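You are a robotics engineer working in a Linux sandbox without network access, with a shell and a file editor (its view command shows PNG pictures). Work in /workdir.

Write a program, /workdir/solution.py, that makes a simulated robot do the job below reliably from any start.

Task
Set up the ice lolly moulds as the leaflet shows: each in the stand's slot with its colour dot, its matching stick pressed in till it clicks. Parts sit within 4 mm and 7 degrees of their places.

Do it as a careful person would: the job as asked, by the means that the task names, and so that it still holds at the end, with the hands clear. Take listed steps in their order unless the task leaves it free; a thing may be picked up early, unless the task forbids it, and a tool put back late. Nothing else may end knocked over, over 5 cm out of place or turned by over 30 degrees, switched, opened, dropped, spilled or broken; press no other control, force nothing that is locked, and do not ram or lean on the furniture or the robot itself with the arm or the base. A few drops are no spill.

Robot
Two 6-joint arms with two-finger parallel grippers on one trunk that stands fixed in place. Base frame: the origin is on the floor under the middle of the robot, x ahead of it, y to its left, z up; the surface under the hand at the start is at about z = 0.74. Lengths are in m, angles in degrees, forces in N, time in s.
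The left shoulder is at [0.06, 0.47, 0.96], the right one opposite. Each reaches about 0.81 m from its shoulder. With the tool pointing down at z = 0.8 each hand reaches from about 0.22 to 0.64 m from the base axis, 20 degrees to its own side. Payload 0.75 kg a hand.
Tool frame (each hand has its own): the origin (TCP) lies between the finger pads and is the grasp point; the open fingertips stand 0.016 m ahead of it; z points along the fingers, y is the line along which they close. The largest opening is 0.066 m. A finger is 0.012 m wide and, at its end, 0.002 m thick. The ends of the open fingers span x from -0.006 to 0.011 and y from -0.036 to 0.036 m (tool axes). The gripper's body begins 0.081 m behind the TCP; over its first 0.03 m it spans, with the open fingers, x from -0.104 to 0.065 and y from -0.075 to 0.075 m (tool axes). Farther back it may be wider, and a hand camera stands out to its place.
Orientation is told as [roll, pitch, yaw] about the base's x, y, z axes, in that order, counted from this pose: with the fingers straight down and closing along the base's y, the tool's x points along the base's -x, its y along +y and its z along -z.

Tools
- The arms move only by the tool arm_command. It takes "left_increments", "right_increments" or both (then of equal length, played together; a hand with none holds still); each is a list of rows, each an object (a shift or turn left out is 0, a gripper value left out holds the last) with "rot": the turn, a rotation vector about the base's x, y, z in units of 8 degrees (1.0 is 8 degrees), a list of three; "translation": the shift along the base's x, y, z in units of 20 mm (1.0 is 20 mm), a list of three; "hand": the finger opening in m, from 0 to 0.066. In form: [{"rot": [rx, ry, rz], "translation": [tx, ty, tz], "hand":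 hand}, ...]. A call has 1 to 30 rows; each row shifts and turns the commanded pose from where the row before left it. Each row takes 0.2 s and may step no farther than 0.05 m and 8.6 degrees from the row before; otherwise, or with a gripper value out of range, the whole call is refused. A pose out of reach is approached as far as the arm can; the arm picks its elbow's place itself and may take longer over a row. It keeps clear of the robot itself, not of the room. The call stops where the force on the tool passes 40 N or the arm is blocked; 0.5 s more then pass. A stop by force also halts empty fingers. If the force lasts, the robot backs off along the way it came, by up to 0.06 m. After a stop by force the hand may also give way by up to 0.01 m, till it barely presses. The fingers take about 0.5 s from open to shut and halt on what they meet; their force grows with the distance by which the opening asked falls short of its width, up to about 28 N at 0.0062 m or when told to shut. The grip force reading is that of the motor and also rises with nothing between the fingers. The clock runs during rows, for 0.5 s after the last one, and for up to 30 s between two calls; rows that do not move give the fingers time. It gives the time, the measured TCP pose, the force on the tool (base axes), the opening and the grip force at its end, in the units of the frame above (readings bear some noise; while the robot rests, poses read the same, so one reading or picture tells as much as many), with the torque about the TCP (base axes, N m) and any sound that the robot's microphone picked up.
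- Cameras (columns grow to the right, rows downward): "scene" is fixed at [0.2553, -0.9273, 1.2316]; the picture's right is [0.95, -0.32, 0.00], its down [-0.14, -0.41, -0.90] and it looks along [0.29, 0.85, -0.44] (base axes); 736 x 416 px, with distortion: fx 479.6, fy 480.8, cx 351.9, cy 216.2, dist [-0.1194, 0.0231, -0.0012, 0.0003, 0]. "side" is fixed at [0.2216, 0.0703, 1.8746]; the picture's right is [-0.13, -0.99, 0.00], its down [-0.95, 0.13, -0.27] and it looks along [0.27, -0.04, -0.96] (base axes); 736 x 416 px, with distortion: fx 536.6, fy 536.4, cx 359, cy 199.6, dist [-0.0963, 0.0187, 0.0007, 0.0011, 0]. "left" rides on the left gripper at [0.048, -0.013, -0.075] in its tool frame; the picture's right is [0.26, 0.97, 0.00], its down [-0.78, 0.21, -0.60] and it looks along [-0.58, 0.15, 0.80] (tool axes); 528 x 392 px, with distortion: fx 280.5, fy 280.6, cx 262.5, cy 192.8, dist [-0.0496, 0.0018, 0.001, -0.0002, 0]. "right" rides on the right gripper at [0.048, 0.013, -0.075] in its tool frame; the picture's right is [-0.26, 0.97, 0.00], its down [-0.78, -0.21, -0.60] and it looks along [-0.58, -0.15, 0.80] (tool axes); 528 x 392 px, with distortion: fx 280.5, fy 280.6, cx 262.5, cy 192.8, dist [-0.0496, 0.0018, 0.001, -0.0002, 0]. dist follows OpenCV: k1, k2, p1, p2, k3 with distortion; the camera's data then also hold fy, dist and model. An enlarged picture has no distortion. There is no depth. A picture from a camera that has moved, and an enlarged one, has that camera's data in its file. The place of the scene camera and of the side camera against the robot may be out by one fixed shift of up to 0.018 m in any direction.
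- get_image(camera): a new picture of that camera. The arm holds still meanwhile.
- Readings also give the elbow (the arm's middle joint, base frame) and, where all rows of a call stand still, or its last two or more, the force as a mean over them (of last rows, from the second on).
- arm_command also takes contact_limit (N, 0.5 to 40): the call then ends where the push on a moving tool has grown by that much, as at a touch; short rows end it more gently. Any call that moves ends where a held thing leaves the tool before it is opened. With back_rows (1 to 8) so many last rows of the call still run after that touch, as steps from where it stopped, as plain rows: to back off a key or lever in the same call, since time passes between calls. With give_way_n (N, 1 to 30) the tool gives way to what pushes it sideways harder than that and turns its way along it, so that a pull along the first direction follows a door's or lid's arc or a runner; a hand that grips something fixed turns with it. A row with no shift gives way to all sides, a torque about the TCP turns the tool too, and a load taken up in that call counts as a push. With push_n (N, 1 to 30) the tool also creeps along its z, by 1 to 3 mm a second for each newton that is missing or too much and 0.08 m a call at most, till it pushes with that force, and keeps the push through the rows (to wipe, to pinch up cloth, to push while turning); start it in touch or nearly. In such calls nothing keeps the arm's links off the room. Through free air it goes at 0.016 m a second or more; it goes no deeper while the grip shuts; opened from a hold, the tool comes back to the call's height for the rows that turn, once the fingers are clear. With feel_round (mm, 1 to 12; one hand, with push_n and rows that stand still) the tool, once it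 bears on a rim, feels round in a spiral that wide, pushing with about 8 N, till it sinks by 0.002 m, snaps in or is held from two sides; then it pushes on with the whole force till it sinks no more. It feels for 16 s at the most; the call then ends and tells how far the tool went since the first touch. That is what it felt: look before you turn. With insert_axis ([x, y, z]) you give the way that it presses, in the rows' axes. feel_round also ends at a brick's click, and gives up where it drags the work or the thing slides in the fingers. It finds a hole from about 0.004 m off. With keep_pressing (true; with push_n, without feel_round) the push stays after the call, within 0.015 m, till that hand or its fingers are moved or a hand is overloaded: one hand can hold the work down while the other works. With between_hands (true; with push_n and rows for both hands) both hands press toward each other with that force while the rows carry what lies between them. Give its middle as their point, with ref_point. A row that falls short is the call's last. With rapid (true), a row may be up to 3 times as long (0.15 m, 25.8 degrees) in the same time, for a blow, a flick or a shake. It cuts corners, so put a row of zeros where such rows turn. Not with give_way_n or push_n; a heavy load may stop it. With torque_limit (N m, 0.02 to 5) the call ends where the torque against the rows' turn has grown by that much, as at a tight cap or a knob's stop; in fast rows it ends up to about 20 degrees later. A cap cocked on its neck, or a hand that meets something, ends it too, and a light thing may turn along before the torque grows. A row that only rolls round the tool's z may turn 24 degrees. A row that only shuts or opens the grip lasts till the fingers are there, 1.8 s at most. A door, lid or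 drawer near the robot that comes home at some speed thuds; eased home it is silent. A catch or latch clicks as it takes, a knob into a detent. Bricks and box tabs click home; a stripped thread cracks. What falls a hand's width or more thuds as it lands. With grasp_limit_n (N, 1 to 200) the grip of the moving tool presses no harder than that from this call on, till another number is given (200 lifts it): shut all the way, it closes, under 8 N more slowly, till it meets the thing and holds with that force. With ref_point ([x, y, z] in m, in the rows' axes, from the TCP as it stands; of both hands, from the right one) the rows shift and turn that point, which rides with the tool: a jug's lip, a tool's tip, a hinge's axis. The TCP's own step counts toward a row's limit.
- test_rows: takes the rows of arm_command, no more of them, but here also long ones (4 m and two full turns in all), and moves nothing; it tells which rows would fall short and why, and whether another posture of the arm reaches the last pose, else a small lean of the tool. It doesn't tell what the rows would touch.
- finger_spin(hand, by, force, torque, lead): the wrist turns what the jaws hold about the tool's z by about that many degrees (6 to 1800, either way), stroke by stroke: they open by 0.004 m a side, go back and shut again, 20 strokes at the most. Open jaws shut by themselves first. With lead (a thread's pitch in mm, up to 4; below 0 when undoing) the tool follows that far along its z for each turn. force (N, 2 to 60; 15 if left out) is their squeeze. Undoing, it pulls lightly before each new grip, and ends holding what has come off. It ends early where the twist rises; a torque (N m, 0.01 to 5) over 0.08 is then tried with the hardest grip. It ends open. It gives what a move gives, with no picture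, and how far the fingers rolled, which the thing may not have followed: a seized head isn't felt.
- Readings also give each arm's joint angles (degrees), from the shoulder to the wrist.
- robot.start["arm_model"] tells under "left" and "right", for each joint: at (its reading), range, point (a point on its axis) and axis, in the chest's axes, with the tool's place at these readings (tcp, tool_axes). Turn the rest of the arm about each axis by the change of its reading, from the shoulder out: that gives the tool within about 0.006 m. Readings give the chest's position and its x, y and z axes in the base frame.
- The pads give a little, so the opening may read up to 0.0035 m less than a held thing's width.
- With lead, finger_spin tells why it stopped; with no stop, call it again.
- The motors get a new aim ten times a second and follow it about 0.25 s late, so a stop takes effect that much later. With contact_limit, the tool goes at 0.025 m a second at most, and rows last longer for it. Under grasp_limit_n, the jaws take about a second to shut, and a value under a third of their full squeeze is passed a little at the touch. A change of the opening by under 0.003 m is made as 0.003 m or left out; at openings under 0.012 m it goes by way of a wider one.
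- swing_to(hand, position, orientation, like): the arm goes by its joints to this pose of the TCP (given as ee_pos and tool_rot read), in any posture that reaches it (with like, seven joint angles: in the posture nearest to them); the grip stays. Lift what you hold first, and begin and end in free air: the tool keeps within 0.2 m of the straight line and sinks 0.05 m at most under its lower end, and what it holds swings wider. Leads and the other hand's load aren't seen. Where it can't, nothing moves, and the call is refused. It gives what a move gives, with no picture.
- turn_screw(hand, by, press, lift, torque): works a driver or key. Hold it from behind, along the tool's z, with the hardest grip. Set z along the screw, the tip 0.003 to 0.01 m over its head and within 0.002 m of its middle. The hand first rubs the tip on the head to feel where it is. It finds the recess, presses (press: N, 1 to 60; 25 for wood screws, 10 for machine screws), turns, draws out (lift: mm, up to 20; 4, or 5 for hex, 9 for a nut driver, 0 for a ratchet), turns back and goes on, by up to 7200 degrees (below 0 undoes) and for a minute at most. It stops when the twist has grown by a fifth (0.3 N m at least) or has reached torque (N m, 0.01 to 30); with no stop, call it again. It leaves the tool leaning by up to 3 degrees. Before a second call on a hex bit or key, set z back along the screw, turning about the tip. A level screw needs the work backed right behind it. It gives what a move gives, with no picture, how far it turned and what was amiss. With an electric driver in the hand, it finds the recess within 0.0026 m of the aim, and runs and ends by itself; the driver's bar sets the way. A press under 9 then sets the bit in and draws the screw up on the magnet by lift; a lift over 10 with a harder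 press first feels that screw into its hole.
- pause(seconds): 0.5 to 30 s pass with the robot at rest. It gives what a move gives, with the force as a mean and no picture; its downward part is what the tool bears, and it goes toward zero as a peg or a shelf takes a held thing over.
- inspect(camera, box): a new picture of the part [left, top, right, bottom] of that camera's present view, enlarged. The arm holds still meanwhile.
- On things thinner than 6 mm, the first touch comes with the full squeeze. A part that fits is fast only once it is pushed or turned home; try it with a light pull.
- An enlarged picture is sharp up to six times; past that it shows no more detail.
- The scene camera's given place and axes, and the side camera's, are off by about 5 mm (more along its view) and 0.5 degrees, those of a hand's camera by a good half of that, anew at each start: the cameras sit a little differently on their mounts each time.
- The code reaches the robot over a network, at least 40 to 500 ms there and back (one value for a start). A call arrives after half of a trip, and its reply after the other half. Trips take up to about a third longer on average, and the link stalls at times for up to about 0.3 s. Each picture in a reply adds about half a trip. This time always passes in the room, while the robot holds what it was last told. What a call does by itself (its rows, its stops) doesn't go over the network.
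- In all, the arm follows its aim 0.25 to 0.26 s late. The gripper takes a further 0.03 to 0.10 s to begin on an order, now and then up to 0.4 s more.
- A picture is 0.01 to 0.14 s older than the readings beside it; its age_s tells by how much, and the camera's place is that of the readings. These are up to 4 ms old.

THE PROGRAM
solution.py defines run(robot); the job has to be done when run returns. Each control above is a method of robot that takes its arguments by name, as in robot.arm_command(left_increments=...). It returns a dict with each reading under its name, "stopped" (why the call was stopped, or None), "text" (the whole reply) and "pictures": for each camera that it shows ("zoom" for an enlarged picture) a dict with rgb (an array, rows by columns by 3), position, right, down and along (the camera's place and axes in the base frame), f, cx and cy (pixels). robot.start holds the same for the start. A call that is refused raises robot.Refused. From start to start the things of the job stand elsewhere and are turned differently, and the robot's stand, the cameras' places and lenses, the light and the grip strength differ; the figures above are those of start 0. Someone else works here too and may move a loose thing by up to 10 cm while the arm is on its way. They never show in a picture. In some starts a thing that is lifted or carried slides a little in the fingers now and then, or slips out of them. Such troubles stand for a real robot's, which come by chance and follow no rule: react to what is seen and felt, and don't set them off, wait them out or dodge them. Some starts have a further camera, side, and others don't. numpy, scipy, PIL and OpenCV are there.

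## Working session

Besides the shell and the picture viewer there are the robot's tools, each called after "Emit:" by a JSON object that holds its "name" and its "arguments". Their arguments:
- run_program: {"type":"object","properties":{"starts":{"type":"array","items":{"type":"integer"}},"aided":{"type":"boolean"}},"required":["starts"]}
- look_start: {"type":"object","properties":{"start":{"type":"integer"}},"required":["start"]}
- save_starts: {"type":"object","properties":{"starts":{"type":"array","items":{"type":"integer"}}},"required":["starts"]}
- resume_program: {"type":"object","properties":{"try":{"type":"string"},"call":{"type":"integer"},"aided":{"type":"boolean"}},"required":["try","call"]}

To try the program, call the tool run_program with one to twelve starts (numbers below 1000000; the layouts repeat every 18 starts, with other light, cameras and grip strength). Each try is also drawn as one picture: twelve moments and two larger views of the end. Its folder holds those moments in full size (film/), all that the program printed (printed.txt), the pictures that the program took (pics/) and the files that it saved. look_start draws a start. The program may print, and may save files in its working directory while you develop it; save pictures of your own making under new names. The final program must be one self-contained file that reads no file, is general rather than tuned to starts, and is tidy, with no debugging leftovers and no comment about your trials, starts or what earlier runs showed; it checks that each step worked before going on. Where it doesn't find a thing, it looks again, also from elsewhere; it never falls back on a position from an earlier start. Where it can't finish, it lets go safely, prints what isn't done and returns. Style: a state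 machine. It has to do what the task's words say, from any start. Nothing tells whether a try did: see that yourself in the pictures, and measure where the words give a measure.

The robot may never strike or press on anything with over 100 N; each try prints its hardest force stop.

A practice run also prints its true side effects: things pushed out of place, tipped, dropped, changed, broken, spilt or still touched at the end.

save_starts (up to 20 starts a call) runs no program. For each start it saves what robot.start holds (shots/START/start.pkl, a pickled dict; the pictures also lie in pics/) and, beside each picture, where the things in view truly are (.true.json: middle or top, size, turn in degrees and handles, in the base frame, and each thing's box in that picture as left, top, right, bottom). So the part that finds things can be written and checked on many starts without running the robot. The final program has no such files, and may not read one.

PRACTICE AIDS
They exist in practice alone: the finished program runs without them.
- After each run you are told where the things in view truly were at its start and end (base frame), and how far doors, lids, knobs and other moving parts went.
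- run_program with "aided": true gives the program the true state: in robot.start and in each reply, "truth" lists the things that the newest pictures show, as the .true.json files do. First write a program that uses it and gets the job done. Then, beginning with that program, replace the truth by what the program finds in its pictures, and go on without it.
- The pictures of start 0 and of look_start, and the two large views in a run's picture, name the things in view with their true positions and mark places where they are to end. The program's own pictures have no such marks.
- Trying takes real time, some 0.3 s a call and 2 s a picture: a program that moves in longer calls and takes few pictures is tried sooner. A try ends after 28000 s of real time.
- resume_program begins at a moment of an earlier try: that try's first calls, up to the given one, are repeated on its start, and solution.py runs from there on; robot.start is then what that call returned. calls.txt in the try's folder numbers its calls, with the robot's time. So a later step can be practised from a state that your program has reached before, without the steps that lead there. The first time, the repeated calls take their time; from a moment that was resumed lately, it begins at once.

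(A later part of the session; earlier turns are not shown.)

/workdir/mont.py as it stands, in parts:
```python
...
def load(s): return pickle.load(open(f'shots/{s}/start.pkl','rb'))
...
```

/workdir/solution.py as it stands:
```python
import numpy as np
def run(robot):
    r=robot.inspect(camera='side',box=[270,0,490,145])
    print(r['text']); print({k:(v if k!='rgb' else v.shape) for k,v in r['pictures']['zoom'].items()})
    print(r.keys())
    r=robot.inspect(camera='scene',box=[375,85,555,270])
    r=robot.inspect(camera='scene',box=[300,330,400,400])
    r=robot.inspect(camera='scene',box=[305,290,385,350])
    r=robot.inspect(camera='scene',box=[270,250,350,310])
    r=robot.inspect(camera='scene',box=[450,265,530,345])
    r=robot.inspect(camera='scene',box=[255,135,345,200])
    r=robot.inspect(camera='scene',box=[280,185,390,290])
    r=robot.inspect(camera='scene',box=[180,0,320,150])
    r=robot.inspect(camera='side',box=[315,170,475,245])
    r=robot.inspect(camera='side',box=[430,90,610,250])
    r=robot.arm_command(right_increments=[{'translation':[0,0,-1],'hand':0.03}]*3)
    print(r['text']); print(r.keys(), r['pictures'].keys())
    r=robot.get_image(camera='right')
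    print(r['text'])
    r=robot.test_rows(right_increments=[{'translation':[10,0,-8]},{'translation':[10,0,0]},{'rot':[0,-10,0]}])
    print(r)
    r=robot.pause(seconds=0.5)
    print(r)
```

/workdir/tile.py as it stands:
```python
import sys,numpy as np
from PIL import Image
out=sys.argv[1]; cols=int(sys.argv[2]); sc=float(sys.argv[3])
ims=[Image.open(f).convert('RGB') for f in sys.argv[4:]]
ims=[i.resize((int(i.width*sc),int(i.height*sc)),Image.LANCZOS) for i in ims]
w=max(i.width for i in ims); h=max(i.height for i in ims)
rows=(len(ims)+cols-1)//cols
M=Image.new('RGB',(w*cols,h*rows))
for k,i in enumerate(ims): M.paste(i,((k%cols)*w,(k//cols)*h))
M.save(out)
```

```bash
cd /workdir; mkdir -p src; cat > src/kin.py <<'EOF'
import numpy as np
from scipy.spatial.transform import Rotation as Rot
RAD=np.pi/180
def rx(a): c,s=np.cos(a),np.sin(a); return np.array([[1,0,0],[0,c,-s],[0,s,c]])
def ry(a): c,s=np.cos(a),np.sin(a); return np.array([[c,0,s],[0,1,0],[-s,0,c]])
def rz(a): c,s=np.cos(a),np.sin(a); return np.array([[c,-s,0],[s,c,0],[0,0,1]])
def pose(R=None,p=(0,0,0)):
    T=np.eye(4); T[:3,3]=p
    if R is not None: T[:3,:3]=R
    return T
def inv(T): return pose(T[:3,:3].T,-T[:3,:3].T@T[:3,3])
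DOWN=np.diag([-1.,1,-1])
R0=np.array([[0,0,1.],[0,1,0],[-1,0,0]])
def tool_R(rpy): return Rot.from_euler('xyz',rpy,degrees=True).as_matrix()@DOWN
def tool_rpy(R): return Rot.from_matrix(R@DOWN).as_euler('xyz',degrees=True)
def rotvec(R): return Rot.from_matrix(R).as_rotvec()
def expm(v): return Rot.from_rotvec(v).as_matrix()
SIGN={'left':-1,'right':1}
L1=np.hypot(.3,.06); A1=np.arctan2(.06,.3); L2=.3; L3=.1997
LO=np.array([-175,-104,2,-175,-105,-175.]); HI=np.array([175,70,178,175,126,175.])
def shoulder(h): return np.array([.06,-.47*SIGN[h],.96])
def fk(h,q):
    s=SIGN[h]; q=np.asarray(q)*RAD
    Ra=rz(s*q[0]); e=shoulder(h)+Ra@ry(q[1]+A1)@[0,0,L1]
    Rb=Ra@ry(q[1]+q[2]-np.pi/2); w=e+Rb[:,0]*L2
    R=Rb@rx(s*q[3])@ry(q[4])@rx(s*q[5])@R0
    return pose(R,w+L3*R[:,2])
def ik(h,T):
    s=SIGN[h]; w=T[:3,3]-L3*T[:3,2]-shoulder(h)
    d=np.linalg.norm(w)
    if d>L1+L2-1e-4: return []
    a=np.arctan2(w[1],w[0]); el=np.arctan2(w[2],np.hypot(w[0],w[1]))
    b=np.arccos((L1**2+d*d-L2**2)/(2*L1*d)); c=np.arccos((L2**2+d*d-L1**2)/(2*L2*d))
    q2=np.pi/2-el-b-A1; pitch=c-el
    M=(rz(a)@ry(pitch)).T@T[:3,:3]@R0.T
    out=[]
    for f in (1,-1):
        q5=f*np.arccos(np.clip(M[0,0],-1,1))
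        q4=np.arctan2(f*M[1,0],-f*M[2,0]); q6=np.arctan2(f*M[0,1],f*M[0,2])
        q=np.array([s*a,q2,pitch+np.pi/2-q2,s*q4,q5,s*q6])/RAD
        if (q>LO).all() and (q<HI).all(): out.append(q)
    return out
def q6(q7): return np.array(q7)[[0,1,3,4,5,6]]
def q7(q): return [float(v) for v in (q[0],q[1],0,q[2],q[3],q[4],q[5])]
def read_T(r,h): return pose(tool_R(r[h+'_tool_rot']),r[h+'_ee_pos'])
def aim(azim,tilt,roll=0):
    """tool leaning by tilt toward azim; roll 0: camera on the under side"""
    return rz(azim*RAD)@ry(-tilt*RAD)@DOWN@rz(roll*RAD)
EOF
python3 - <<'EOF'
import sys; sys.path.insert(0,'src')
from kin import *
import pickle,glob,json
for s in list(range(0,36))+[1000,5001]:
    d=pickle.load(open(f'shots/{s}/start.pkl','rb'))
    e=[]
    for h in ('left','right'):
        T=read_T(d,h); F=fk(h,q6(d[h+'_joint angles']))
        e+=[np.round(1000*(T[:3,3]-F[:3,3]),1), round(np.linalg.norm(rotvec(T[:3,:3]@F[:3,:3].T))/RAD,2), np.abs(ik(h,T)[0]-q6(d[h+'_joint angles'])).max().round(1)]
    st=[t for t in json.load(open(f'shots/{s}/pics/000_scene.true.json'))['things'] if 'stand' in t['name']]
    if s<3 or s>17: print(s,list(d['pictures']),d['chest position'],d['arm_model']['left']['point'][1],d['left_ee_pos'],st[0]['centre'] if st else None,*(e if s<3 else []))
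EOF
```

```text
0 ['scene', 'right', 'left', 'side'] [0.0, -0.0001, 0.9599] [0.06, 0.47, 0.0] [0.3851, 0.1618, 0.9664] [0.493, -0.052, 0.762] [-0.6  0.3  0.3] 0.04 0.2 [-0.3 -0.4  0.1] 0.11 0.1
1 ['scene', 'right', 'left', 'side'] [-0.0001, 0.0, 0.9599] [0.06, 0.47, 0.0] [0.3767, 0.1824, 1.0087] [0.481, 0.05, 0.762] [-0.4  0.4 -0. ] 0.11 0.1 [-0.5 -0.   0.6] 0.08 0.1
2 ['scene', 'right', 'left', 'side'] [-0.0001, 0.0, 0.9599] [0.06, 0.47, 0.0] [0.3346, 0.1156, 1.0327] [0.495, 0.05, 0.762] [-0.2  0.4  0.4] 0.08 0.1 [-0.6 -0.3 -0.1] 0.03 0.2
18 ['scene', 'right', 'left', 'side'] [0.0, 0.0, 0.9601] [0.06, 0.47, 0.0] [0.3695, 0.1956, 1.0228] [0.493, -0.052, 0.762]
19 ['scene', 'right', 'left', 'side'] [0.0, -0.0001, 0.96] [0.06, 0.47, 0.0] [0.3029, 0.1844, 1.0826] [0.482, 0.05, 0.762]
20 ['scene', 'right', 'left', 'side'] [0.0002, -0.0, 0.9598] [0.06, 0.47, 0.0] [0.3922, 0.1435, 0.9657] [0.495, 0.05, 0.762]
21 ['scene', 'right', 'left', 'side'] [0.0, 0.0, 0.96] [0.06, 0.47, 0.0] [0.3102, 0.1715, 1.0609] [0.495, 0.05, 0.762]
22 ['scene', 'right', 'left', 'side'] [0.0001, -0.0, 0.9601] [0.06, 0.47, 0.0] [0.3303, 0.1276, 1.0101] [0.495, -0.05, 0.762]
23 ['scene', 'right', 'left', 'side'] [-0.0, -0.0001, 0.96] [0.06, 0.47, 0.0] [0.3371, 0.109, 1.0226] [0.456, -0.053, 0.762]
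24 ['scene', 'right', 'left', 'side'] [-0.0, -0.0001, 0.96] [0.06, 0.47, 0.0] [0.2738, 0.0968, 1.0697] [0.486, 0.054, 0.762]
25 ['scene', 'right', 'left', 'side'] [0.0, -0.0001, 0.9599] [0.06, 0.47, 0.0] [0.3566, 0.2185, 1.0487] [0.494, 0.046, 0.762]
26 ['scene', 'right', 'left', 'side'] [-0.0, -0.0001, 0.9599] [0.06, 0.47, 0.0] [0.3166, 0.1607, 1.0437] [0.48, 0.098, 0.762]
27 ['scene', 'right', 'left', 'side'] [-0.0002, -0.0, 0.96] [0.06, 0.47, 0.0] [0.3208, 0.1502, 1.0306] [0.486, -0.053, 0.762]
28 ['scene', 'right', 'left', 'side'] [0.0001, -0.0002, 0.9599] [0.06, 0.47, 0.0] [0.432, 0.2509, 1.0003] [0.46, 0.049, 0.762]
29 ['scene', 'right', 'left', 'side'] [-0.0, -0.0002, 0.9599] [0.06, 0.47, 0.0] [0.3166, 0.1599, 1.0849] [0.47, -0.045, 0.762]
30 ['scene', 'right', 'left', 'side'] [-0.0, -0.0001, 0.9601] [0.06, 0.47, 0.0] [0.3751, 0.1856, 1.0009] [0.551, 0.01, 0.762]
31 ['scene', 'right', 'left', 'side'] [-0.0, 0.0, 0.96] [0.06, 0.47, 0.0] [0.3574, 0.2187, 1.0505] [0.474, 0.049, 0.762]
32 ['scene', 'right', 'left', 'side'] [-0.0001, 0.0001, 0.96] [0.06, 0.47, 0.0] [0.3458, 0.2346, 0.9986] [0.469, 0.105, 0.762]
33 ['scene', 'right', 'left', 'side'] [0.0001, 0.0001, 0.96] [0.06, 0.47, 0.0] [0.3702, 0.1945, 1.0211] [0.478, 0.106, 0.762]
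34 ['scene', 'right', 'left', 'side'] [-0.0001, -0.0001, 0.9598] [0.06, 0.47, 0.0] [0.3808, 0.1721, 0.9904] [0.483, -0.042, 0.762]
35 ['scene', 'right', 'left', 'side'] [-0.0002, 0.0, 0.9601] [0.06, 0.47, 0.0] [0.3481, 0.2316, 1.0671] [0.502, 0.105, 0.762]
1000 ['scene', 'right', 'left', 'side'] [-0.0, 0.0001, 0.96] [0.06, 0.47, 0.0] [0.3321, 0.1217, 0.9898] [0.46, 0.049, 0.762]
5001 ['scene', 'right', 'left', 'side'] [-0.0001, -0.0002, 0.9601] [0.06, 0.47, 0.0] [0.3755, 0.2772, 1.0567] [0.478, 0.106, 0.762]
```

```bash
cd /workdir; cat > exp_head.py <<'EOF'
import pickle,time,os
LOG=[]
class Rec:
    def __init__(s,robot): s.r=robot; s.start=robot.start; s.Refused=robot.Refused; s.last=robot.start; LOG.append(('start',{},robot.start))
    def __getattr__(s,n):
        f=getattr(s.r,n)
        def g(**k):
            r=f(**k); LOG.append((n,k,r))
            if 'left_ee_pos' in r: s.last=r
            return r
        return g
def dump(): pickle.dump(LOG,open('log.pkl','wb'))
def brief(r,h):
    extra=[l for l in r['text'].split('\n') if not any(l.startswith(p) for p in ('left_','right_','chest','t:','left joints','right joints'))]
    return f"t={r['t']} {r[h+'_ee_pos']} {r[h+'_tool_rot']} F={r[h+'_contact_force']} o={r[h+'_opening']} g={r[h+'_finger_force']} q={q6(r[h+'_joint angles']).tolist()} {r['stopped']} {extra}"
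def swing(R,h,T,flip=0):
    qs=ik(h,T)
    return R.swing_to(hand=h,position=T[:3,3].tolist(),orientation=tool_rpy(T[:3,:3]).tolist(),like=q7(qs[flip]))
def rows(dp,dr=(0,0,0),n=None,**k):
    dp=np.array(dp,float); dr=np.array(dr,float)
    n=n or int(max(1,np.ceil(np.linalg.norm(dp)/.02),np.ceil(np.linalg.norm(dr)/8)))
    return [dict(translation=(dp/n/.02).tolist(),rot=(dr/n/8).tolist(),**k)]*n
EOF
cat > exp1.py <<'EOF'
def run(robot):
    print(os.getcwd(), os.path.exists('/workdir/src/kin.py'), os.cpu_count())
    R=Rec(robot); h='right'
    try:
        r=swing(R,'left',pose(aim(0,0),[.25,.5,1.0])); print('swing',brief(r,'left'))
        r=swing(R,h,pose(aim(0,0),[.3,-.25,.95])); print('swing',brief(r,h))
        r=R.pause(seconds=1); print(brief(r,h))
        for d in ([0,0,0],[0,0,0],[0,0,-.002],[0,0,-.002],[0,0,-.002],[0,0,-.02],[0,0,0],[0,0,.002],[0,0,.002],[0,0,.002],[0,0,.002],[0,0,.002],[0,0,.02],[0,0,0],[.002,0,0],[.002,0,0],[.002,0,0],[.02,0,0],[-.002,0,0],[-.002,0,0],[-.002,0,0],[-.002,0,0]):
            r=R.arm_command(right_increments=rows(d)); print(d,brief(r,h))
        r=swing(R,h,pose(aim(0,0),[.25,-.5,1.0])); print('swing',brief(r,h))
        R.get_image(camera='side'); R.get_image(camera='scene')
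        R.inspect(camera='side',box=[315,170,475,245])
        R.inspect(camera='side',box=[460,110,600,240])
        for az,tilt,roll,p in [(45,0,0,[.36,-.2,.92]),(45,0,90,[.42,-.2,.92]),(45,0,-90,[.42,-.2,.92]),(45,0,160,[.45,-.2,.92]),(45,30,0,[.40,-.15,.90]),(45,30,90,[.42,-.15,.92]),(45,45,160,[.46,-.1,.92]),(90,35,0,[.47,-.15,.92]),(90,35,160,[.47,-.1,.92]),(0,35,0,[.38,-.1,.90]),(0,20,0,[.38,-.15,.88]),(20,0,0,[.36,-.15,.88]),(20,0,0,[.3,-.15,1.05])]:
            T=pose(aim(az,tilt,roll),p)
            if not ik(h,T): print('noik',az,tilt,roll); continue
            r=swing(R,h,T); print(az,tilt,roll,p,brief(r,h))
            R.get_image(camera='right')
    finally: dump()
EOF
cat src/kin.py exp_head.py exp1.py > solution.py
```

```text
(no output)
```

Emit:
{"name": "run_program", "arguments": {"starts": [0]}}

```text
start 0: the program ran to its end; ended at 63 s after 56 calls; force stops 0; side effects: none; picture: runs/004_start0/film.png
truly, at the start (base frame, m): lolly stand middle [0.493, -0.052, 0.762], turned -91.0 degrees; red lolly mould middle [0.463, 0.357, 0.785], turned -90.0 degrees; orange lolly mould middle [0.474, 0.241, 0.785], turned -135.0 degrees; yellow lolly mould middle [0.549, 0.421, 0.777], turned -172.0 degrees; green lolly mould middle [0.701, 0.262, 0.754], turned 180.0 degrees; blue lolly mould middle [0.29, 0.108, 0.777], turned 174.0 degrees; purple lolly mould middle [0.565, 0.305, 0.785], turned 1.0 degrees; red lolly stick middle [0.398, -0.21, 0.76], turned -54.0 degrees; orange lolly stick middle [0.679, -0.333, 0.759], turned 162.0 degrees; yellow lolly stick middle [0.44, -0.354, 0.768], turned 1.0 degrees; green lolly stick middle [0.681, -0.425, 0.759], turned -148.0 degrees; blue lolly stick middle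 [0.398, -0.445, 0.759], turned 22.0 degrees; purple lolly stick middle [0.58, -0.202, 0.76], turned 37.0 degrees; square white board middle [0.545, 0.25, 0.744], turned -90.0 degrees; grey drainer middle [0.539, -0.353, 0.771], turned -91.0 degrees
truly, at the end (base frame, m): lolly stand middle [0.493, -0.052, 0.762], turned -91.0 degrees; red lolly mould middle [0.463, 0.357, 0.785], turned -90.0 degrees; orange lolly mould middle [0.474, 0.241, 0.785], turned -135.0 degrees; yellow lolly mould middle [0.549, 0.421, 0.777], turned -172.0 degrees; green lolly mould middle [0.701, 0.262, 0.754], turned 180.0 degrees; blue lolly mould middle [0.29, 0.108, 0.777], turned 174.0 degrees; purple lolly mould middle [0.565, 0.305, 0.785], turned 1.0 degrees; red lolly stick middle [0.398, -0.21, 0.76], turned -54.0 degrees; orange lolly stick middle [0.679, -0.333, 0.759], turned 162.0 degrees; yellow lolly stick middle [0.44, -0.354, 0.768], turned 1.0 degrees; green lolly stick middle [0.681, -0.425, 0.759], turned -148.0 degrees; blue lolly stick middle [0.398, -0.445, 0.759], turned 22.0 degrees; purple lolly stick middle [0.58, -0.202, 0.76], turned 37.0 degrees; white cake box right front ear middle [0.261, 0.599, 0.741], turned to -0.0 degrees (shut 90.0, open 0.0); white cake box right side middle [0.368, 0.599, 0.741], turned to -0.0 degrees (shut 90.0, open 0.0); white cake box front wall middle [0.263, 0.71, 0.741], turned to -0.0 degrees (shut 90.0, open 0.0)
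truly, parts that move: white cake box right front ear turns from 90 (shut) to 0 (open) degrees: -0 at the start, -0 to -0 on the way, -0 at the end; white cake box right side turns from 90 (shut) to 0 (open) degrees: -0 at the start, -0 to -0 on the way, -0 at the end; white cake box front wall turns from 90 (shut) to 0 (open) degrees: -0 at the start, -0 to -0 on the way, -0 at the end
12, -0.2514, 0.949] [-0.5, 0.6, 0.0] F=[3.4, 2.6, 0.4] o=0.0661 g=0.0 q=[39.9, 0.9, 110.7, 0.1, 69.2, 39.8] None []
[-0.002, 0, 0] t=25.1 [0.3186, -0.2515, 0.9475] [-0.7, 0.8, 0.1] F=[4.4, 3.5, 1.6] o=0.0661 g=0.0 q=[40.1, 0.9, 111.0, 0.1, 69.2, 40.0] None []
swing t=26.9 [0.2521, -0.4999, 0.9963] [0.1, 1.0, -0.1] F=[6.2, -1.4, 0.6] o=0.0661 g=0.1 q=[-8.8, -29.8, 130.1, -0.1, 80.6, -8.8] None []
45 0 0 [0.36, -0.2, 0.92] t=30.0 [0.3568, -0.2046, 0.9157] [0.2, 1.1, 44.8] F=[-5.3, -4.2, 0.4] o=0.0661 g=0.1 q=[41.7, 13.6, 100.5, 0.2, 67.1, -3.2] None []
45 0 90 [0.42, -0.2, 0.92] t=32.3 [0.4164, -0.2004, 0.9152] [-0.6, 0.1, -44.7] F=[-6.5, -4.9, -1.6] o=0.0661 g=0.0 q=[37.1, 21.8, 88.1, 0.0, 70.7, 81.7] None []
45 0 -90 [0.42, -0.2, 0.92] t=35.8 [0.4185, -0.2013, 0.9149] [0.7, 0.1, 134.6] F=[-2.1, -1.7, 0.5] o=0.0661 g=0.0 q=[36.9, 22.1, 87.6, -0.2, 71.0, -97.7] None []
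45 0 160 [0.45, -0.2, 0.92] t=40.1 [0.4466, -0.2009, 0.9146] [-0.3, -0.6, -114.7] F=[-7.9, -4.6, -1.0] o=0.0661 g=0.0 q=[34.9, 26.4, 80.6, 0.0, 73.6, 149.5] None []
45 30 0 [0.4, -0.15, 0.9] t=43.2 [0.3981, -0.1528, 0.8814] [0.3, -27.3, 44.2] F=[6.0, 6.5, -2.3] o=0.0661 g=0.1 q=[42.7, 14.0, 112.4, 2.3, 26.4, -3.5] None []
45 30 90 [0.42, -0.15, 0.92] t=45.5 [0.4157, -0.1529, 0.9004] [27.5, 0.0, -44.7] F=[-0.4, 0.4, -3.2] o=0.0661 g=0.0 q=[40.9, 13.9, 108.1, 4.2, 30.6, 82.5] None []
45 45 160 [0.46, -0.1, 0.92] t=47.6 [0.4569, -0.1042, 0.9123] [17.8, 40.2, -108.6] F=[-5.5, -5.0, 1.7] o=0.0661 g=0.0 q=[41.9, 18.9, 105.0, 9.6, 13.0, 148.5] None []
90 35 0 [0.47, -0.15, 0.92] t=51.7 [0.4668, -0.1517, 0.913] [0.7, -34.4, 89.4] F=[-8.2, -2.9, -0.1] o=0.0661 g=0.0 q=[26.8, 25.9, 89.0, 38.1, 55.0, -82.5] None []
90 35 160 [0.47, -0.1, 0.92] t=55.0 [0.4676, -0.1029, 0.913] [12.5, 32.4, -66.3] F=[-7.7, -5.4, -0.4] o=0.0661 g=0.1 q=[31.8, 30.5, 81.2, 36.5, 55.1, 83.8] None []
0 35 0 [0.38, -0.1, 0.9] t=57.8 [0.3789, -0.1033, 0.8789] [-2.5, -33.3, 0.9] F=[4.4, 7.4, -2.8] o=0.0661 g=0.0 q=[60.8, 24.1, 99.0, -41.0, 49.1, 86.0] None []
0 20 0 [0.38, -0.15, 0.88] t=59.4 [0.3772, -0.1528, 0.8616] [-2.1, -18.8, 0.7] F=[5.1, 6.3, -1.7] o=0.0661 g=0.0 q=[52.0, 20.9, 103.3, -21.7, 47.6, 65.1] None []
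20 0 0 [0.36, -0.15, 0.88] t=61.0 [0.3574, -0.1525, 0.8753] [-0.5, 0.3, 19.8] F=[-6.1, -5.7, -0.4] o=0.0661 g=0.2 q=[47.0, 22.7, 94.8, -0.3, 63.0, 27.2] None []
20 0 0 [0.3, -0.15, 1.05] t=62.7 [0.3021, -0.1498, 1.0301] [-1.5, 2.1, 19.9] F=[0.3, 0.5, -3.6] o=0.0661 g=0.1 q=[53.0, 10.0, 83.0, -0.1, 89.6, 33.0] None []
```

```bash
cd /workdir; ls runs/004_start0 runs/004_start0/pics | grep -v json | tr '\n' ' '; head -27 runs/004_start0/printed.txt; P=runs/004_start0/pics; python3 tile.py pics/a.png 4 0.7 $P/0[3-9]*_right.png
```

```text
runs/004_start0: calls.txt film film.png log.pkl pics printed.txt solution.py  runs/004_start0/pics: 000_left.png 000_right.png 000_scene.png 000_side.png 032_side.png 033_scene.png 034_zoom.png 035_zoom.png 037_right.png 039_right.png 042_right.png 045_right.png 047_right.png 050_right.png 052_right.png 055_right.png 057_right.png 060_right.png 062_right.png 064_right.png 066_right.png /workdir/runs/004_start0 True 2
swing t=1.9 [0.2517, 0.5, 0.9963] [0.0, 0.9, -0.1] F=[6.6, 1.0, 0.6] o=0.0661 g=0.0 q=[-8.7, -29.9, 130.2, -0.1, 80.6, -8.9] None []
swing t=3.5 [0.2987, -0.2494, 0.9402] [-1.3, 1.3, -0.3] F=[5.4, 5.4, -0.3] o=0.0661 g=0.1 q=[42.8, -0.5, 114.3, 0.0, 68.1, 43.0] None []
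t=5.2 [0.2984, -0.2498, 0.94] [-1.3, 1.3, -0.3] F=[3.9, 5.2, 0.8] o=0.0661 g=0.0 q=[42.8, -0.6, 114.5, 0.0, 68.0, 43.0] None []
[0, 0, 0] t=6.1 [0.2982, -0.2499, 0.9398] [-1.3, 1.3, -0.3] F=[4.4, 5.2, -0.1] o=0.0661 g=0.0 q=[42.7, -0.6, 114.5, 0.0, 68.0, 43.0] None []
[0, 0, 0] t=7.0 [0.2982, -0.25, 0.9398] [-1.2, 1.3, -0.3] F=[4.9, 4.6, -0.2] o=0.0661 g=0.1 q=[42.7, -0.7, 114.5, 0.0, 68.0, 43.0] None []
[0, 0, -0.002] t=7.9 [0.2986, -0.25, 0.939] [-1.1, 1.1, -0.3] F=[4.8, 5.0, 0.3] o=0.0661 g=0.2 q=[42.7, -0.7, 114.7, 0.0, 67.6, 42.9] None []
[0, 0, -0.002] t=8.8 [0.2991, -0.2498, 0.9386] [-0.9, 0.9, -0.3] F=[4.1, 4.1, 0.5] o=0.0661 g=0.0 q=[42.7, -0.7, 114.8, 0.0, 67.3, 42.9] None []
[0, 0, -0.002] t=9.7 [0.2988, -0.2503, 0.9371] [-0.9, 0.9, -0.3] F=[3.9, 4.1, 1.2] o=0.0661 g=0.0 q=[42.7, -0.7, 115.1, 0.0, 66.9, 42.9] None []
[0, 0, -0.02] t=10.6 [0.2994, -0.2503, 0.925] [0.0, 0.0, -0.3] F=[0.0, 0.1, 3.1] o=0.0661 g=0.0 q=[42.6, -0.4, 117.3, 0.0, 63.1, 42.8] None []
[0, 0, 0] t=11.5 [0.2992, -0.2505, 0.9242] [0.0, 0.0, -0.3] F=[-0.2, 0.1, 2.5] o=0.0661 g=0.0 q=[42.5, -0.4, 117.5, 0.0, 63.0, 42.8] None []
[0, 0, 0.002] t=12.4 [0.2991, -0.2506, 0.9239] [-0.1, 0.0, -0.3] F=[-1.0, -0.4, 1.4] o=0.0661 g=0.0 q=[42.5, -0.4, 117.5, 0.0, 63.0, 42.8] None []
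[0, 0, 0.002] t=13.3 [0.2983, -0.2516, 0.924] [-0.3, 0.2, -0.3] F=[-1.9, -2.3, -0.1] o=0.0661 g=0.0 q=[42.5, -0.4, 117.5, 0.0, 63.3, 42.8] None []
[0, 0, 0.002] t=14.2 [0.2978, -0.252, 0.9241] [-0.4, 0.4, -0.3] F=[-2.3, -2.2, -1.6] o=0.0661 g=0.0 q=[42.5, -0.4, 117.5, 0.0, 63.5, 42.8] None []
[0, 0, 0.002] t=15.1 [0.2977, -0.2522, 0.9247] [-0.6, 0.5, -0.3] F=[-3.6, -2.3, -1.4] o=0.0661 g=0.2 q=[42.5, -0.4, 117.3, 0.0, 63.9, 42.8] None []
[0, 0, 0.002] t=16.0 [0.2975, -0.2525, 0.9257] [-0.7, 0.7, -0.3] F=[-3.3, -2.4, -2.4] o=0.0661 g=0.0 q=[42.5, -0.4, 117.1, 0.0, 64.2, 42.8] None []
[0, 0, 0.02] t=16.9 [0.2978, -0.2523, 0.939] [-1.4, 1.4, -0.3] F=[-0.3, 1.0, -4.7] o=0.0661 g=0.0 q=[42.5, -0.7, 114.7, -0.1, 68.1, 42.8] None []
[0, 0, 0] t=17.8 [0.2981, -0.252, 0.9399] [-1.5, 1.4, -0.3] F=[0.5, 0.4, -4.9] o=0.0661 g=0.1 q=[42.5, -0.8, 114.6, -0.1, 68.3, 42.8] None []
[0.002, 0, 0] t=18.7 [0.299, -0.2524, 0.9408] [-1.4, 1.4, -0.2] F=[-0.3, 0.4, -5.4] o=0.0661 g=0.2 q=[42.3, -0.8, 114.4, -0.1, 68.4, 42.5] None []
[0.002, 0, 0] t=19.6 [0.3003, -0.2517, 0.9421] [-1.3, 1.3, -0.2] F=[-1.0, -0.4, -4.7] o=0.0661 g=0.0 q=[42.2, -0.8, 114.2, -0.1, 68.5, 42.4] None []
[0.002, 0, 0] t=20.5 [0.3019, -0.2512, 0.9442] [-1.1, 1.1, -0.2] F=[-1.0, -0.4, -3.3] o=0.0661 g=0.0 q=[42.2, -0.8, 113.8, -0.1, 68.6, 42.3] None []
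[0.02, 0, 0] t=21.4 [0.3224, -0.2522, 0.9499] [-0.3, 0.2, -0.1] F=[-5.7, -3.6, -1.4] o=0.0661 g=0.0 q=[39.7, 0.7, 110.7, -0.1, 69.0, 39.8] None []
[-0.002, 0, 0] t=22.3 [0.3235, -0.2521, 0.9501] [-0.3, 0.4, -0.1] F=[-1.6, -1.8, 0.6] o=0.0661 g=0.0 q=[39.5, 0.9, 110.4, 0.1, 69.2, 39.6] None []
[-0.002, 0, 0] t=23.2 [0.323, -0.2516, 0.9501] [-0.3, 0.4, 0.0] F=[1.6, 1.5, 0.8] o=0.0661 g=0.1 q=[39.7, 0.9, 110.4, 0.1, 69.2, 39.6] None []
[-0.002, 0, 0] t=24.1 [0.3212, -0.2514, 0.949] [-0.5, 0.6, 0.0] F=[3.4, 2.6, 0.4] o=0.0661 g=0.0 q=[39.9, 0.9, 110.7, 0.1, 69.2, 39.8] None []
[-0.002, 0, 0] t=25.1 [0.3186, -0.2515, 0.9475] [-0.7, 0.8, 0.1] F=[4.4, 3.5, 1.6] o=0.0661 g=0.0 q=[40.1, 0.9, 111.0, 0.1, 69.2, 40.0] None []
swing t=26.9 [0.2521, -0.4999, 0.9963] [0.1, 1.0, -0.1] F=[6.2, -1.4, 0.6] o=0.0661 g=0.1 q=[-8.8, -29.8, 130.1, -0.1, 80.6, -8.8] None []
```

View /workdir/pics/a.png

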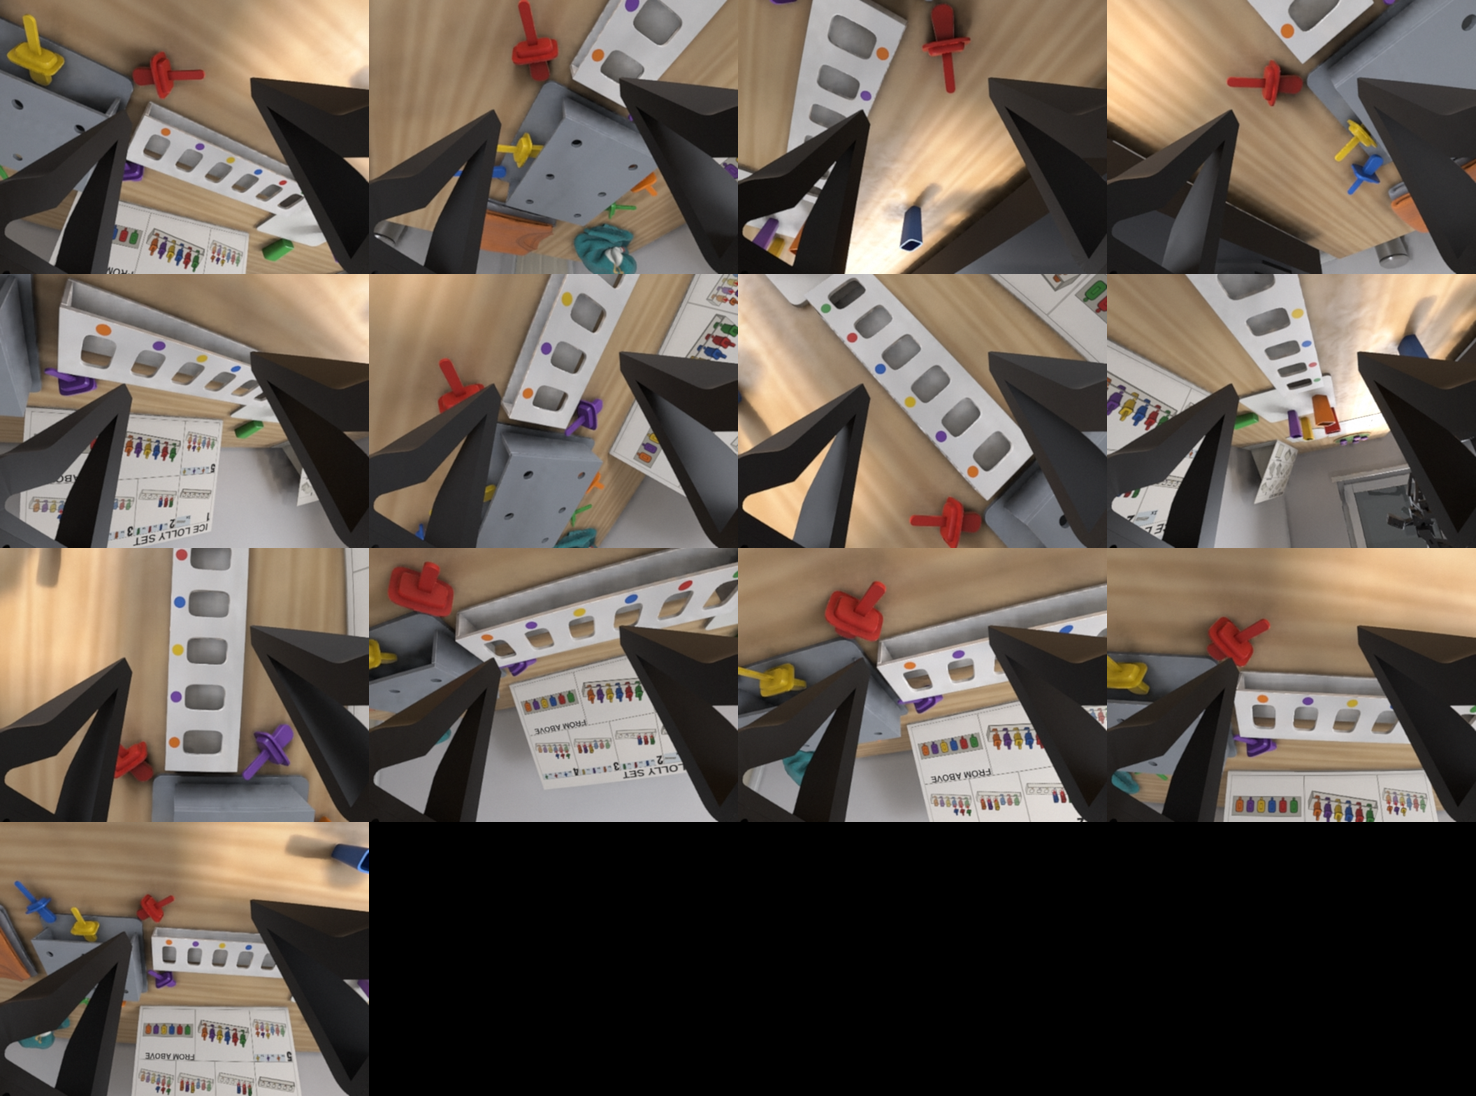

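```bash
cd /workdir; cat > src/cam.py <<'EOF'
import numpy as np, cv2
from kin import *
class View:
    def __init__(s,p):
        s.rgb=p['rgb']; s.f=p['f']; s.fy=p.get('fy',p['f']); s.cx=p['cx']; s.cy=p['cy']
        s.dist=np.array(p.get('dist',np.zeros(5)),float)
        u,_,vt=np.linalg.svd(np.array([p['right'],p['down'],p['along']]).T)
        s.T=pose(u@vt,p['position']); s.K=np.array([[s.f,0,s.cx],[0,s.fy,s.cy],[0,0,1]])
    def px(s,Pc):
        x=Pc[...,0]/Pc[...,2]; y=Pc[...,1]/Pc[...,2]; r=x*x+y*y; k1,k2,p1,p2,k3=s.dist
        g=1+r*(k1+r*(k2+r*k3))
        return np.stack([s.f*(x*g+2*p1*x*y+p2*(r+2*x*x))+s.cx,s.fy*(y*g+p1*(r+2*y*y)+2*p2*x*y)+s.cy],-1)
    def project(s,P,T=None):
        T=s.T if T is None else T
        return s.px((np.asarray(P,float)-T[:3,3])@T[:3,:3])
    def rays(s,uv):
        n=cv2.undistortPoints(np.asarray(uv,float).reshape(-1,1,2),s.K,s.dist).reshape(-1,2)
        return np.c_[n,np.ones(len(n))]
    def onplane(s,uv,z):
        d=s.rays(uv)@s.T[:3,:3].T
        return s.T[:3,3]+d*((z-s.T[2,3])/d[:,2:])
    def rectify(s,T,xs,ys):
        X,Y=np.meshgrid(xs,ys); P=np.stack([X,Y,0*X],-1)@T[:3,:3].T+T[:3,3]
        uv=s.project(P).astype(np.float32)
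        return cv2.remap(s.rgb,uv[...,0],uv[...,1],cv2.INTER_CUBIC)
def pics(log,name=None):
    return [(i,n,k,p) for i,(n,k,r) in enumerate(log) for c,p in r.get('pictures',{}).items() if name in (None,c)]
EOF
cat > t1.py <<'EOF'
import sys; sys.path.insert(0,'src')
from cam import *
import pickle
from PIL import Image
log=pickle.load(open('runs/004_start0/log.pkl','rb'))
Z=[View(p[3]) for p in pics(log,'zoom')]
im=Z[0].rectify(pose(rz(-91*RAD),[.493,-.052,.784]),np.arange(-.19,.19,.00025),np.arange(.07,-.07,-.00025))
im2=Z[1].rectify(pose(rz(-91*RAD),[.539,-.353,.802]),np.arange(-.19,.19,.00025),np.arange(.14,-.14,-.00025))
Image.fromarray(np.vstack([im,im2[::2,::2].repeat(1,0).tolist() and np.pad(im2[::2,::2],((0,0),(0,760),(0,0)))])).save('pics/a.png')
hsv=cv2.cvtColor(im,cv2.COLOR_RGB2HSV)
n,l,st,c=cv2.connectedComponentsWithStats((hsv[...,1]>110).astype(np.uint8))
for i in range(1,n):
    if 1000<st[i,4]<3000: print(c[i]*[.25,-.25]+[-190,70],st[i,2:4]*.25)
g=im[...,2].astype(float)
def edges(prof,o,s):
    d=np.gradient(cv2.GaussianBlur(prof[None],(0,0),1)[0]); a=abs(d)
    return [(round(o+s*i,1),round(d[i],1)) for i in range(1,len(d)-1) if a[i]>1.8 and a[i]>a[i-1] and a[i]>=a[i+1]]
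print(np.array(edges(g[245:265].mean(0),-190,.25)).tolist())
for x in (230,440,650,860,1070,1280): print(np.array(edges(g[:,x-5:x+5].mean(1),70,-.25)).tolist())
EOF
python3 t1.py
```

```text
[-79.36426256 -24.60494327] [12.   12.25]
[-28.34832523 -24.58616964] [12.   12.25]
[ 22.63990948 -24.55138445] [12.   12.25]
[ 73.63958097 -24.53723103] [12. 12.]
[124.66880902 -24.48832634] [12.25 12.25]
[-130.35393091  -24.64860036] [11.5 11.5]
[142.16933761 -65.73087607] [21.   10.25]
[[-177.5, 19.1], [-163.8, 29.3], [-162.8, -3.8], [-144.8, -19.8], [-116.2, 31.0], [-115.2, -5.2], [-94.2, -13.4], [-65.5, 31.4], [-64.2, -5.3], [-43.2, -14.4], [-14.5, 29.8], [-13.2, -6.5], [7.8, -15.6], [8.8, 2.2], [36.2, 30.8], [37.5, -5.4], [58.8, -14.2], [86.0, -1.9], [87.0, 31.0], [88.5, -5.5], [109.8, -14.7], [137.8, 28.3], [139.8, -2.9], [157.8, -29.9], [163.2, -7.6]]
[[48.2, 24.8], [30.2, 2.6], [29.2, -14.8], [28.2, -16.3], [-15.2, 28.5], [-18.8, -20.8], [-30.5, 22.0], [-34.0, -5.8], [-34.8, -10.1], [-36.0, 2.4], [-40.5, 5.7], [-41.8, -16.2]]
[[48.2, 29.0], [29.5, -11.2], [28.2, -12.6], [-15.2, 23.5], [-18.5, -30.0], [-30.8, 31.4], [-34.2, -10.2], [-35.8, 2.3], [-40.2, 2.9], [-41.8, -14.7]]
[[48.2, 27.7], [29.5, -9.2], [28.2, -15.9], [-15.2, 23.9], [-17.5, 4.1], [-18.2, -14.2], [-19.2, 4.5], [-29.8, -4.2], [-30.8, 15.7], [-31.8, -4.0], [-34.2, -8.9], [-35.8, 2.7], [-42.0, -16.7]]
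[[48.2, 27.5], [30.5, 1.8], [29.5, -11.4], [28.2, -15.7], [-15.2, 25.7], [-18.8, -19.9], [-30.2, 20.2], [-34.0, -7.8], [-35.8, 2.7], [-40.2, 1.9], [-42.0, -16.6]]
[[48.2, 27.2], [30.5, 2.4], [29.5, -11.3], [28.2, -17.8], [-15.0, 26.9], [-18.0, 2.1], [-19.2, -7.6], [-29.8, 8.0], [-34.2, -11.0], [-35.8, 2.4], [-41.8, -15.5]]
[[48.2, 29.3], [29.5, -10.9], [28.2, -19.0], [-15.0, 27.5], [-20.5, -9.7], [-28.8, 10.1], [-34.0, -11.0], [-35.8, 2.6], [-40.5, 3.0], [-42.0, -19.6]]
```

View /workdir/pics/a.png

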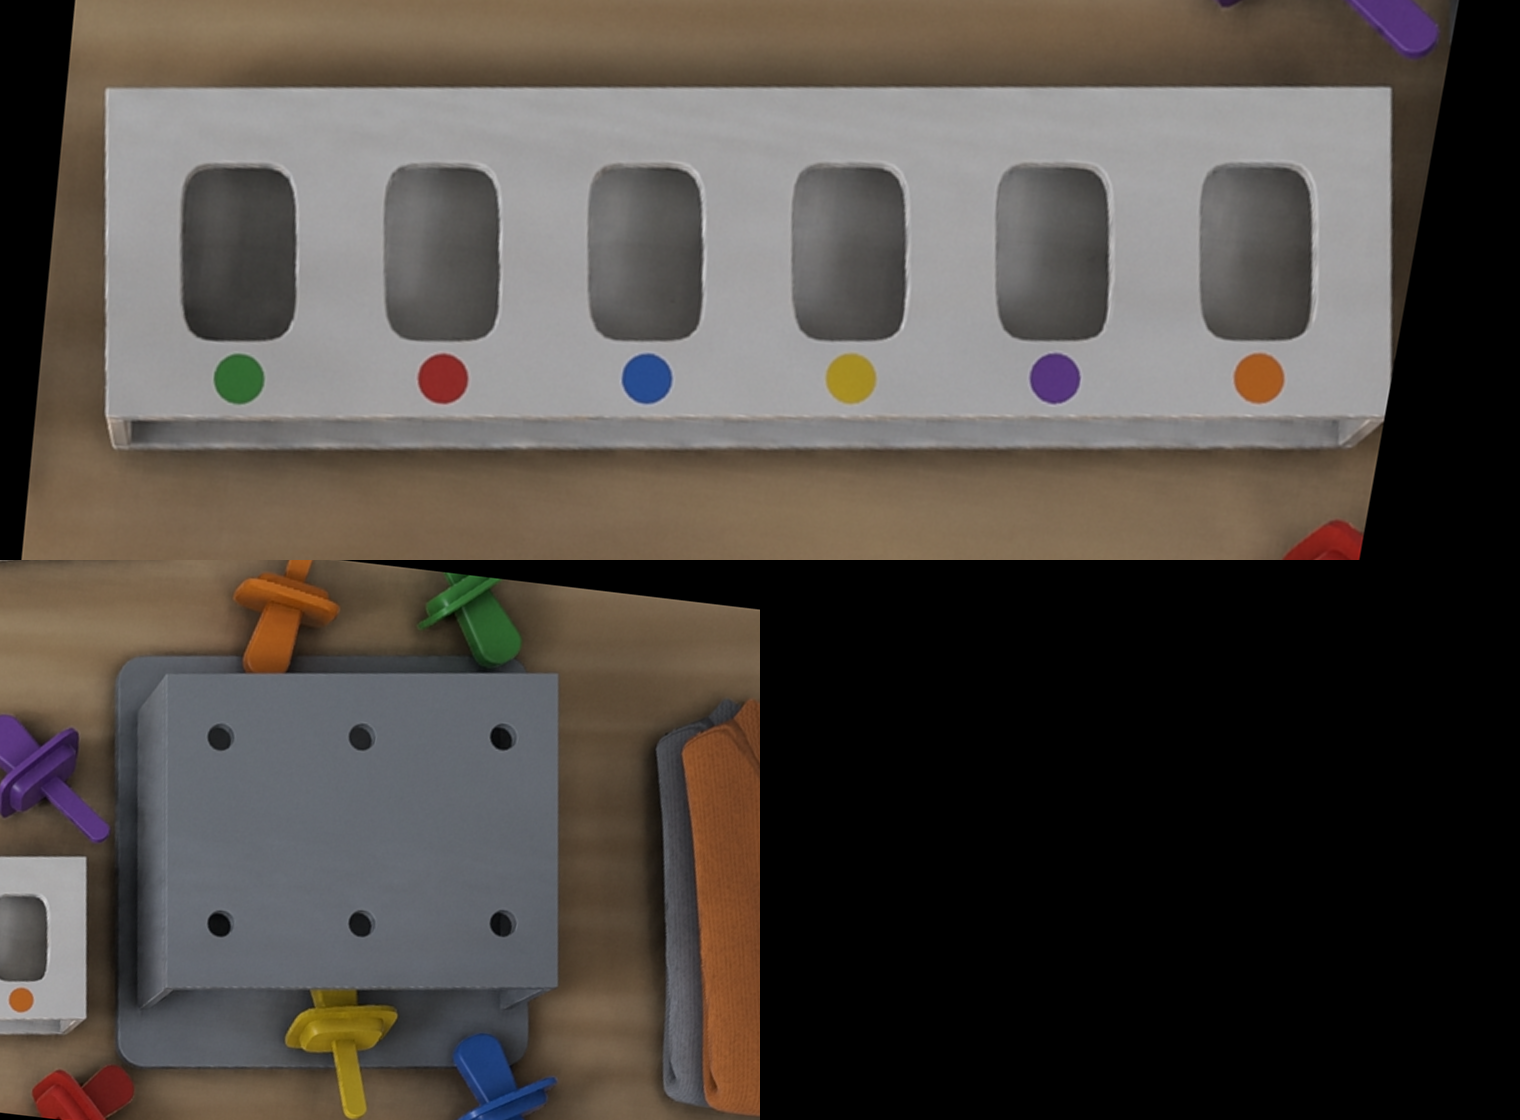

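```bash
cd /workdir; cat > t2.py <<'EOF'
import sys; sys.path.insert(0,'src')
from cam import *
import json
from PIL import Image
from scipy.optimize import least_squares
from scipy.ndimage import map_coordinates
def load(n):
    p=json.load(open(f'runs/002_start0/pics/{n}.json')); p['rgb']=np.array(Image.open(f'runs/002_start0/pics/{n}.png').convert('RGB')); return View(p)
def ring(a,b,z,e,n=48):
    t=np.arange(n)*2*np.pi/n; c,s=np.cos(t),np.sin(t)
    r=(abs(c)**e+abs(s)**e)**(-1/e)
    return np.c_[a*r*c,b*r*s,np.full(n,z)]
def tab(t,w,z0,z1,r,bev):
    sg=np.sign(z1-z0); out=[]
    for tt,d in ((t,bev),(t-bev,0)):
        a=np.linspace(0,np.pi/2,7)
        y=np.r_[w-d,w-r+(r-d)*np.cos(a)]; z=np.r_[z0,z1-sg*r+sg*(r-d)*np.sin(a)]
        for sx in (1,-1):
            for sy in (1,-1): out.append(np.c_[np.full(len(y),sx*tt),sy*y,z])
    return np.vstack(out)
def stick(p):
    fa,fb,f0,f1,e,pa,pb,p1,qa,qb,q1,ht,hw,hr,hb,bt,bw,br=p
    return [np.vstack([ring(fa,fb,f0,e),ring(fa,fb,f1,e)])/1e3,np.vstack([ring(pa,pb,f0,e),ring(pa,pb,p1,e),ring(qa,qb,q1,e)])/1e3,tab(ht,hw,f1,47,hr,hb)/1e3,tab(bt,bw,q1,-47,br,.5)/1e3]
def mould(p):
    a,b,c,d,e,e2=p
    return [np.vstack([ring(a,b,37.5,e),ring(c,d,-36.5,e2),ring(c-1,d-1,-37.5,e2)])/1e3]
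def outline(v,T,prims,step=3):
    H=[];out=[]
    for P in prims:
        uv=v.project(P@T[:3,:3].T+T[:3,3]); i=cv2.convexHull(uv.astype(np.float32),returnPoints=False)[:,0]; H.append((i,uv[i]))
    for k,(i,uv) in enumerate(H):
        L=np.linalg.norm(np.roll(uv,-1,0)-uv,axis=1); c=np.r_[0,np.cumsum(L)]; s=np.arange(0,c[-1],step); j=np.searchsorted(c,s,'right')-1; w=(s-c[j])/L[j]; j2=(j+1)%len(i)
        q=uv[j]*(1-w[:,None])+uv[j2]*w[:,None]; d=(uv[j2]-uv[j])/L[j,None]; n=np.c_[d[:,1],-d[:,0]]
        for m in range(len(s)):
            if all(cv2.pointPolygonTest(H[o][1].astype(np.float32),tuple(q[m]),True)<-2 for o in range(len(H)) if o!=k): out.append((k,i[j[m]],i[j2[m]],w[m],*q[m],*n[m]))
    return np.array(out)
HUE=dict(red=0,orange=22,yellow=48,green=115,blue=217,purple=275)
def obj(v,c):
    hsv=cv2.cvtColor(v.rgb.astype(np.float32)/255,cv2.COLOR_RGB2HSV)
    dh=abs((hsv[...,0]-HUE[c]+180)%360-180); wd,s0={'red':(14,.5),'orange':(12,.72),'yellow':(12,.7)}.get(c,(35,.35))
    return np.clip((wd-dh)/6+.5,0,1)*np.clip((hsv[...,1]-s0)/.2+.5,0,1)
def search(o,S,L):
    t=np.arange(-L-3,L+3.01,.5); Q=S[:,None,4:6]+t[None,:,None]*S[:,None,6:8]
    pr=map_coordinates(o,[Q[...,1],Q[...,0]],order=1,mode='nearest'); c=np.cumsum(pr,1)
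    r=(2*c[:,6:-6]-c[:,:-12]-c[:,12:])/6; tt=t[6:-6]+.25
    j=np.argmax(r*np.exp(-.3*(tt/L)**2),1); return tt[j],r[np.arange(len(j)),j]>.5
def fitall(items,model,p0,free):
    p=np.array(p0,float); Ts=[it[2].copy() for it in items]; O=[obj(it[0],it[1]) for it in items]
    for n,L in enumerate([60,60,50,40,30,20,15,10,10,8,8,6,6,5,5,5]):
        D=[]
        for (v,c,_),T,o in zip(items,Ts,O):
            S=outline(v,T,model(p)); t,ok=search(o,S,L); S=S[ok]; D.append((S,S[:,4:6]+t[ok,None]*S[:,6:8]))
        fr=free if n>6 else []
        def unpack(x):
            pp=p.copy(); pp[fr]+=x[:len(fr)]; x=x[len(fr):].reshape(-1,6)
            return pp,[pose(expm(d[3:]*RAD)@T[:3,:3],T[:3,3]+d[:3]/1e3) for d,T in zip(x,Ts)]
        def res(x):
            pp,TT=unpack(x); M=model(pp); off=np.r_[0,np.cumsum([len(m) for m in M])]; V=np.vstack(M); out=[(pp-p0)*.5]
            for (v,c,T0),T,(S,E) in zip(items,TT,D):
                k=off[S[:,0].astype(int)]; P=V[k+S[:,1].astype(int)]*(1-S[:,3:4])+V[k+S[:,2].astype(int)]*S[:,3:4]
                out+=[((v.project(P@T[:3,:3].T+T[:3,3])-E)*S[:,6:8]).sum(1),[(T[:3,3]-T0[:3,3])@v.T[:3,2]*300],rotvec(T[:3,:3]@T0[:3,:3].T)/RAD*.5]
            return np.concatenate(out)
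        s=least_squares(res,np.zeros(len(fr)+6*len(items)),loss='cauchy',f_scale=max(.7,L/5),max_nfev=8); p,Ts=unpack(s.x)
    print(p.round(2),np.median(abs(s.fun)))
    ims=[]
    for (v,c,T0),T in zip(items,Ts):
        print(c,(1e3*(T[:3,3]-T0[:3,3])).round(1),np.arccos(T[2,2])/RAD,(rotvec(T[:3,:3]@T0[:3,:3].T)/RAD).round(1))
        im=v.rgb.copy(); S=outline(v,T,model(p))
        for q in S[:,4:6]: cv2.circle(im,tuple(int(round(a)) for a in q),0,(255,255,255),-1)
        c=S[:,4:6].mean(0); ims.append(cv2.getRectSubPix(im,(380,330),tuple(c)))
    return ims
off=np.array([0,0,0.])
def P(c,yaw,tilt): return pose(rz(yaw*RAD)@ry(tilt*RAD),np.array(c)+off)
A=fitall([(load('003_zoom'),'blue',P([.398,-.445,.759],22,97)),(load('005_zoom'),'red',P([.398,-.21,.76],-54,109)),(load('006_zoom'),'green',P([.681,-.425,.759],-148,97)),(load('004_zoom'),'yellow',P([.44,-.354,.768],1,109))],
  stick,[18,26,9,12,4,13.5,21.5,4,11.5,19.5,0,6,11,10,1.5,2.3,5,4.5],list(range(18)))
v=load('007_zoom')
B=fitall([(v,'purple',P([.565,.305,.785],1,0)),(v,'orange',P([.474,.241,.785],-135,0)),(v,'yellow',P([.549,.421,.777],-172,0)),(v,'red',P([.463,.357,.785],-90,0))],mould,[15.5,23.5,11.5,18.5,4,4],[2,3,4,5])
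Image.fromarray(np.vstack([np.hstack(A),np.hstack(B)])).save('pics/a.png')
EOF
time python3 t2.py
```

```text
[17.68 25.51  4.88  7.77  5.06 13.44 20.97  4.3   9.79 18.72 -1.62  4.5
 11.09  8.09  1.02  1.98  5.26  4.93] 0.2752229844299294
blue [ 0.2 -2.1 -7.9] 97.68996161642896 [0.6 1.  0.6]
red [-0.6 -3.3 -8.3] 107.96891260453656 [-0.4 -1.1 -0.3]
green [-2.  -0.5 -8. ] 97.17170526021846 [ 0.2 -0.1  0.5]
yellow [ -0.1   0.4 -10.7] 108.76487825847195 [-0.3 -0.2  0.7]
[15.5  23.5  11.49 19.86  4.31  5.49] 0.25169262701538486
purple [  0.8  11.2 -13.7] 0.36847384085720536 [-0.3  0.1 -0.2]
orange [  3.2  26.2 -20.4] 0.03422749112625751 [-0. -0. -0.]
yellow [  1.3  16.  -15.9] 0.14742163137596573 [ 0.1 -0.1  0.3]
red [-1.8 -2.  -9.5] 0.3410736384576095 [ 0.2 -0.2 -6.1]
real	0m6.511s
user	0m11.367s
sys	0m0.084s
```

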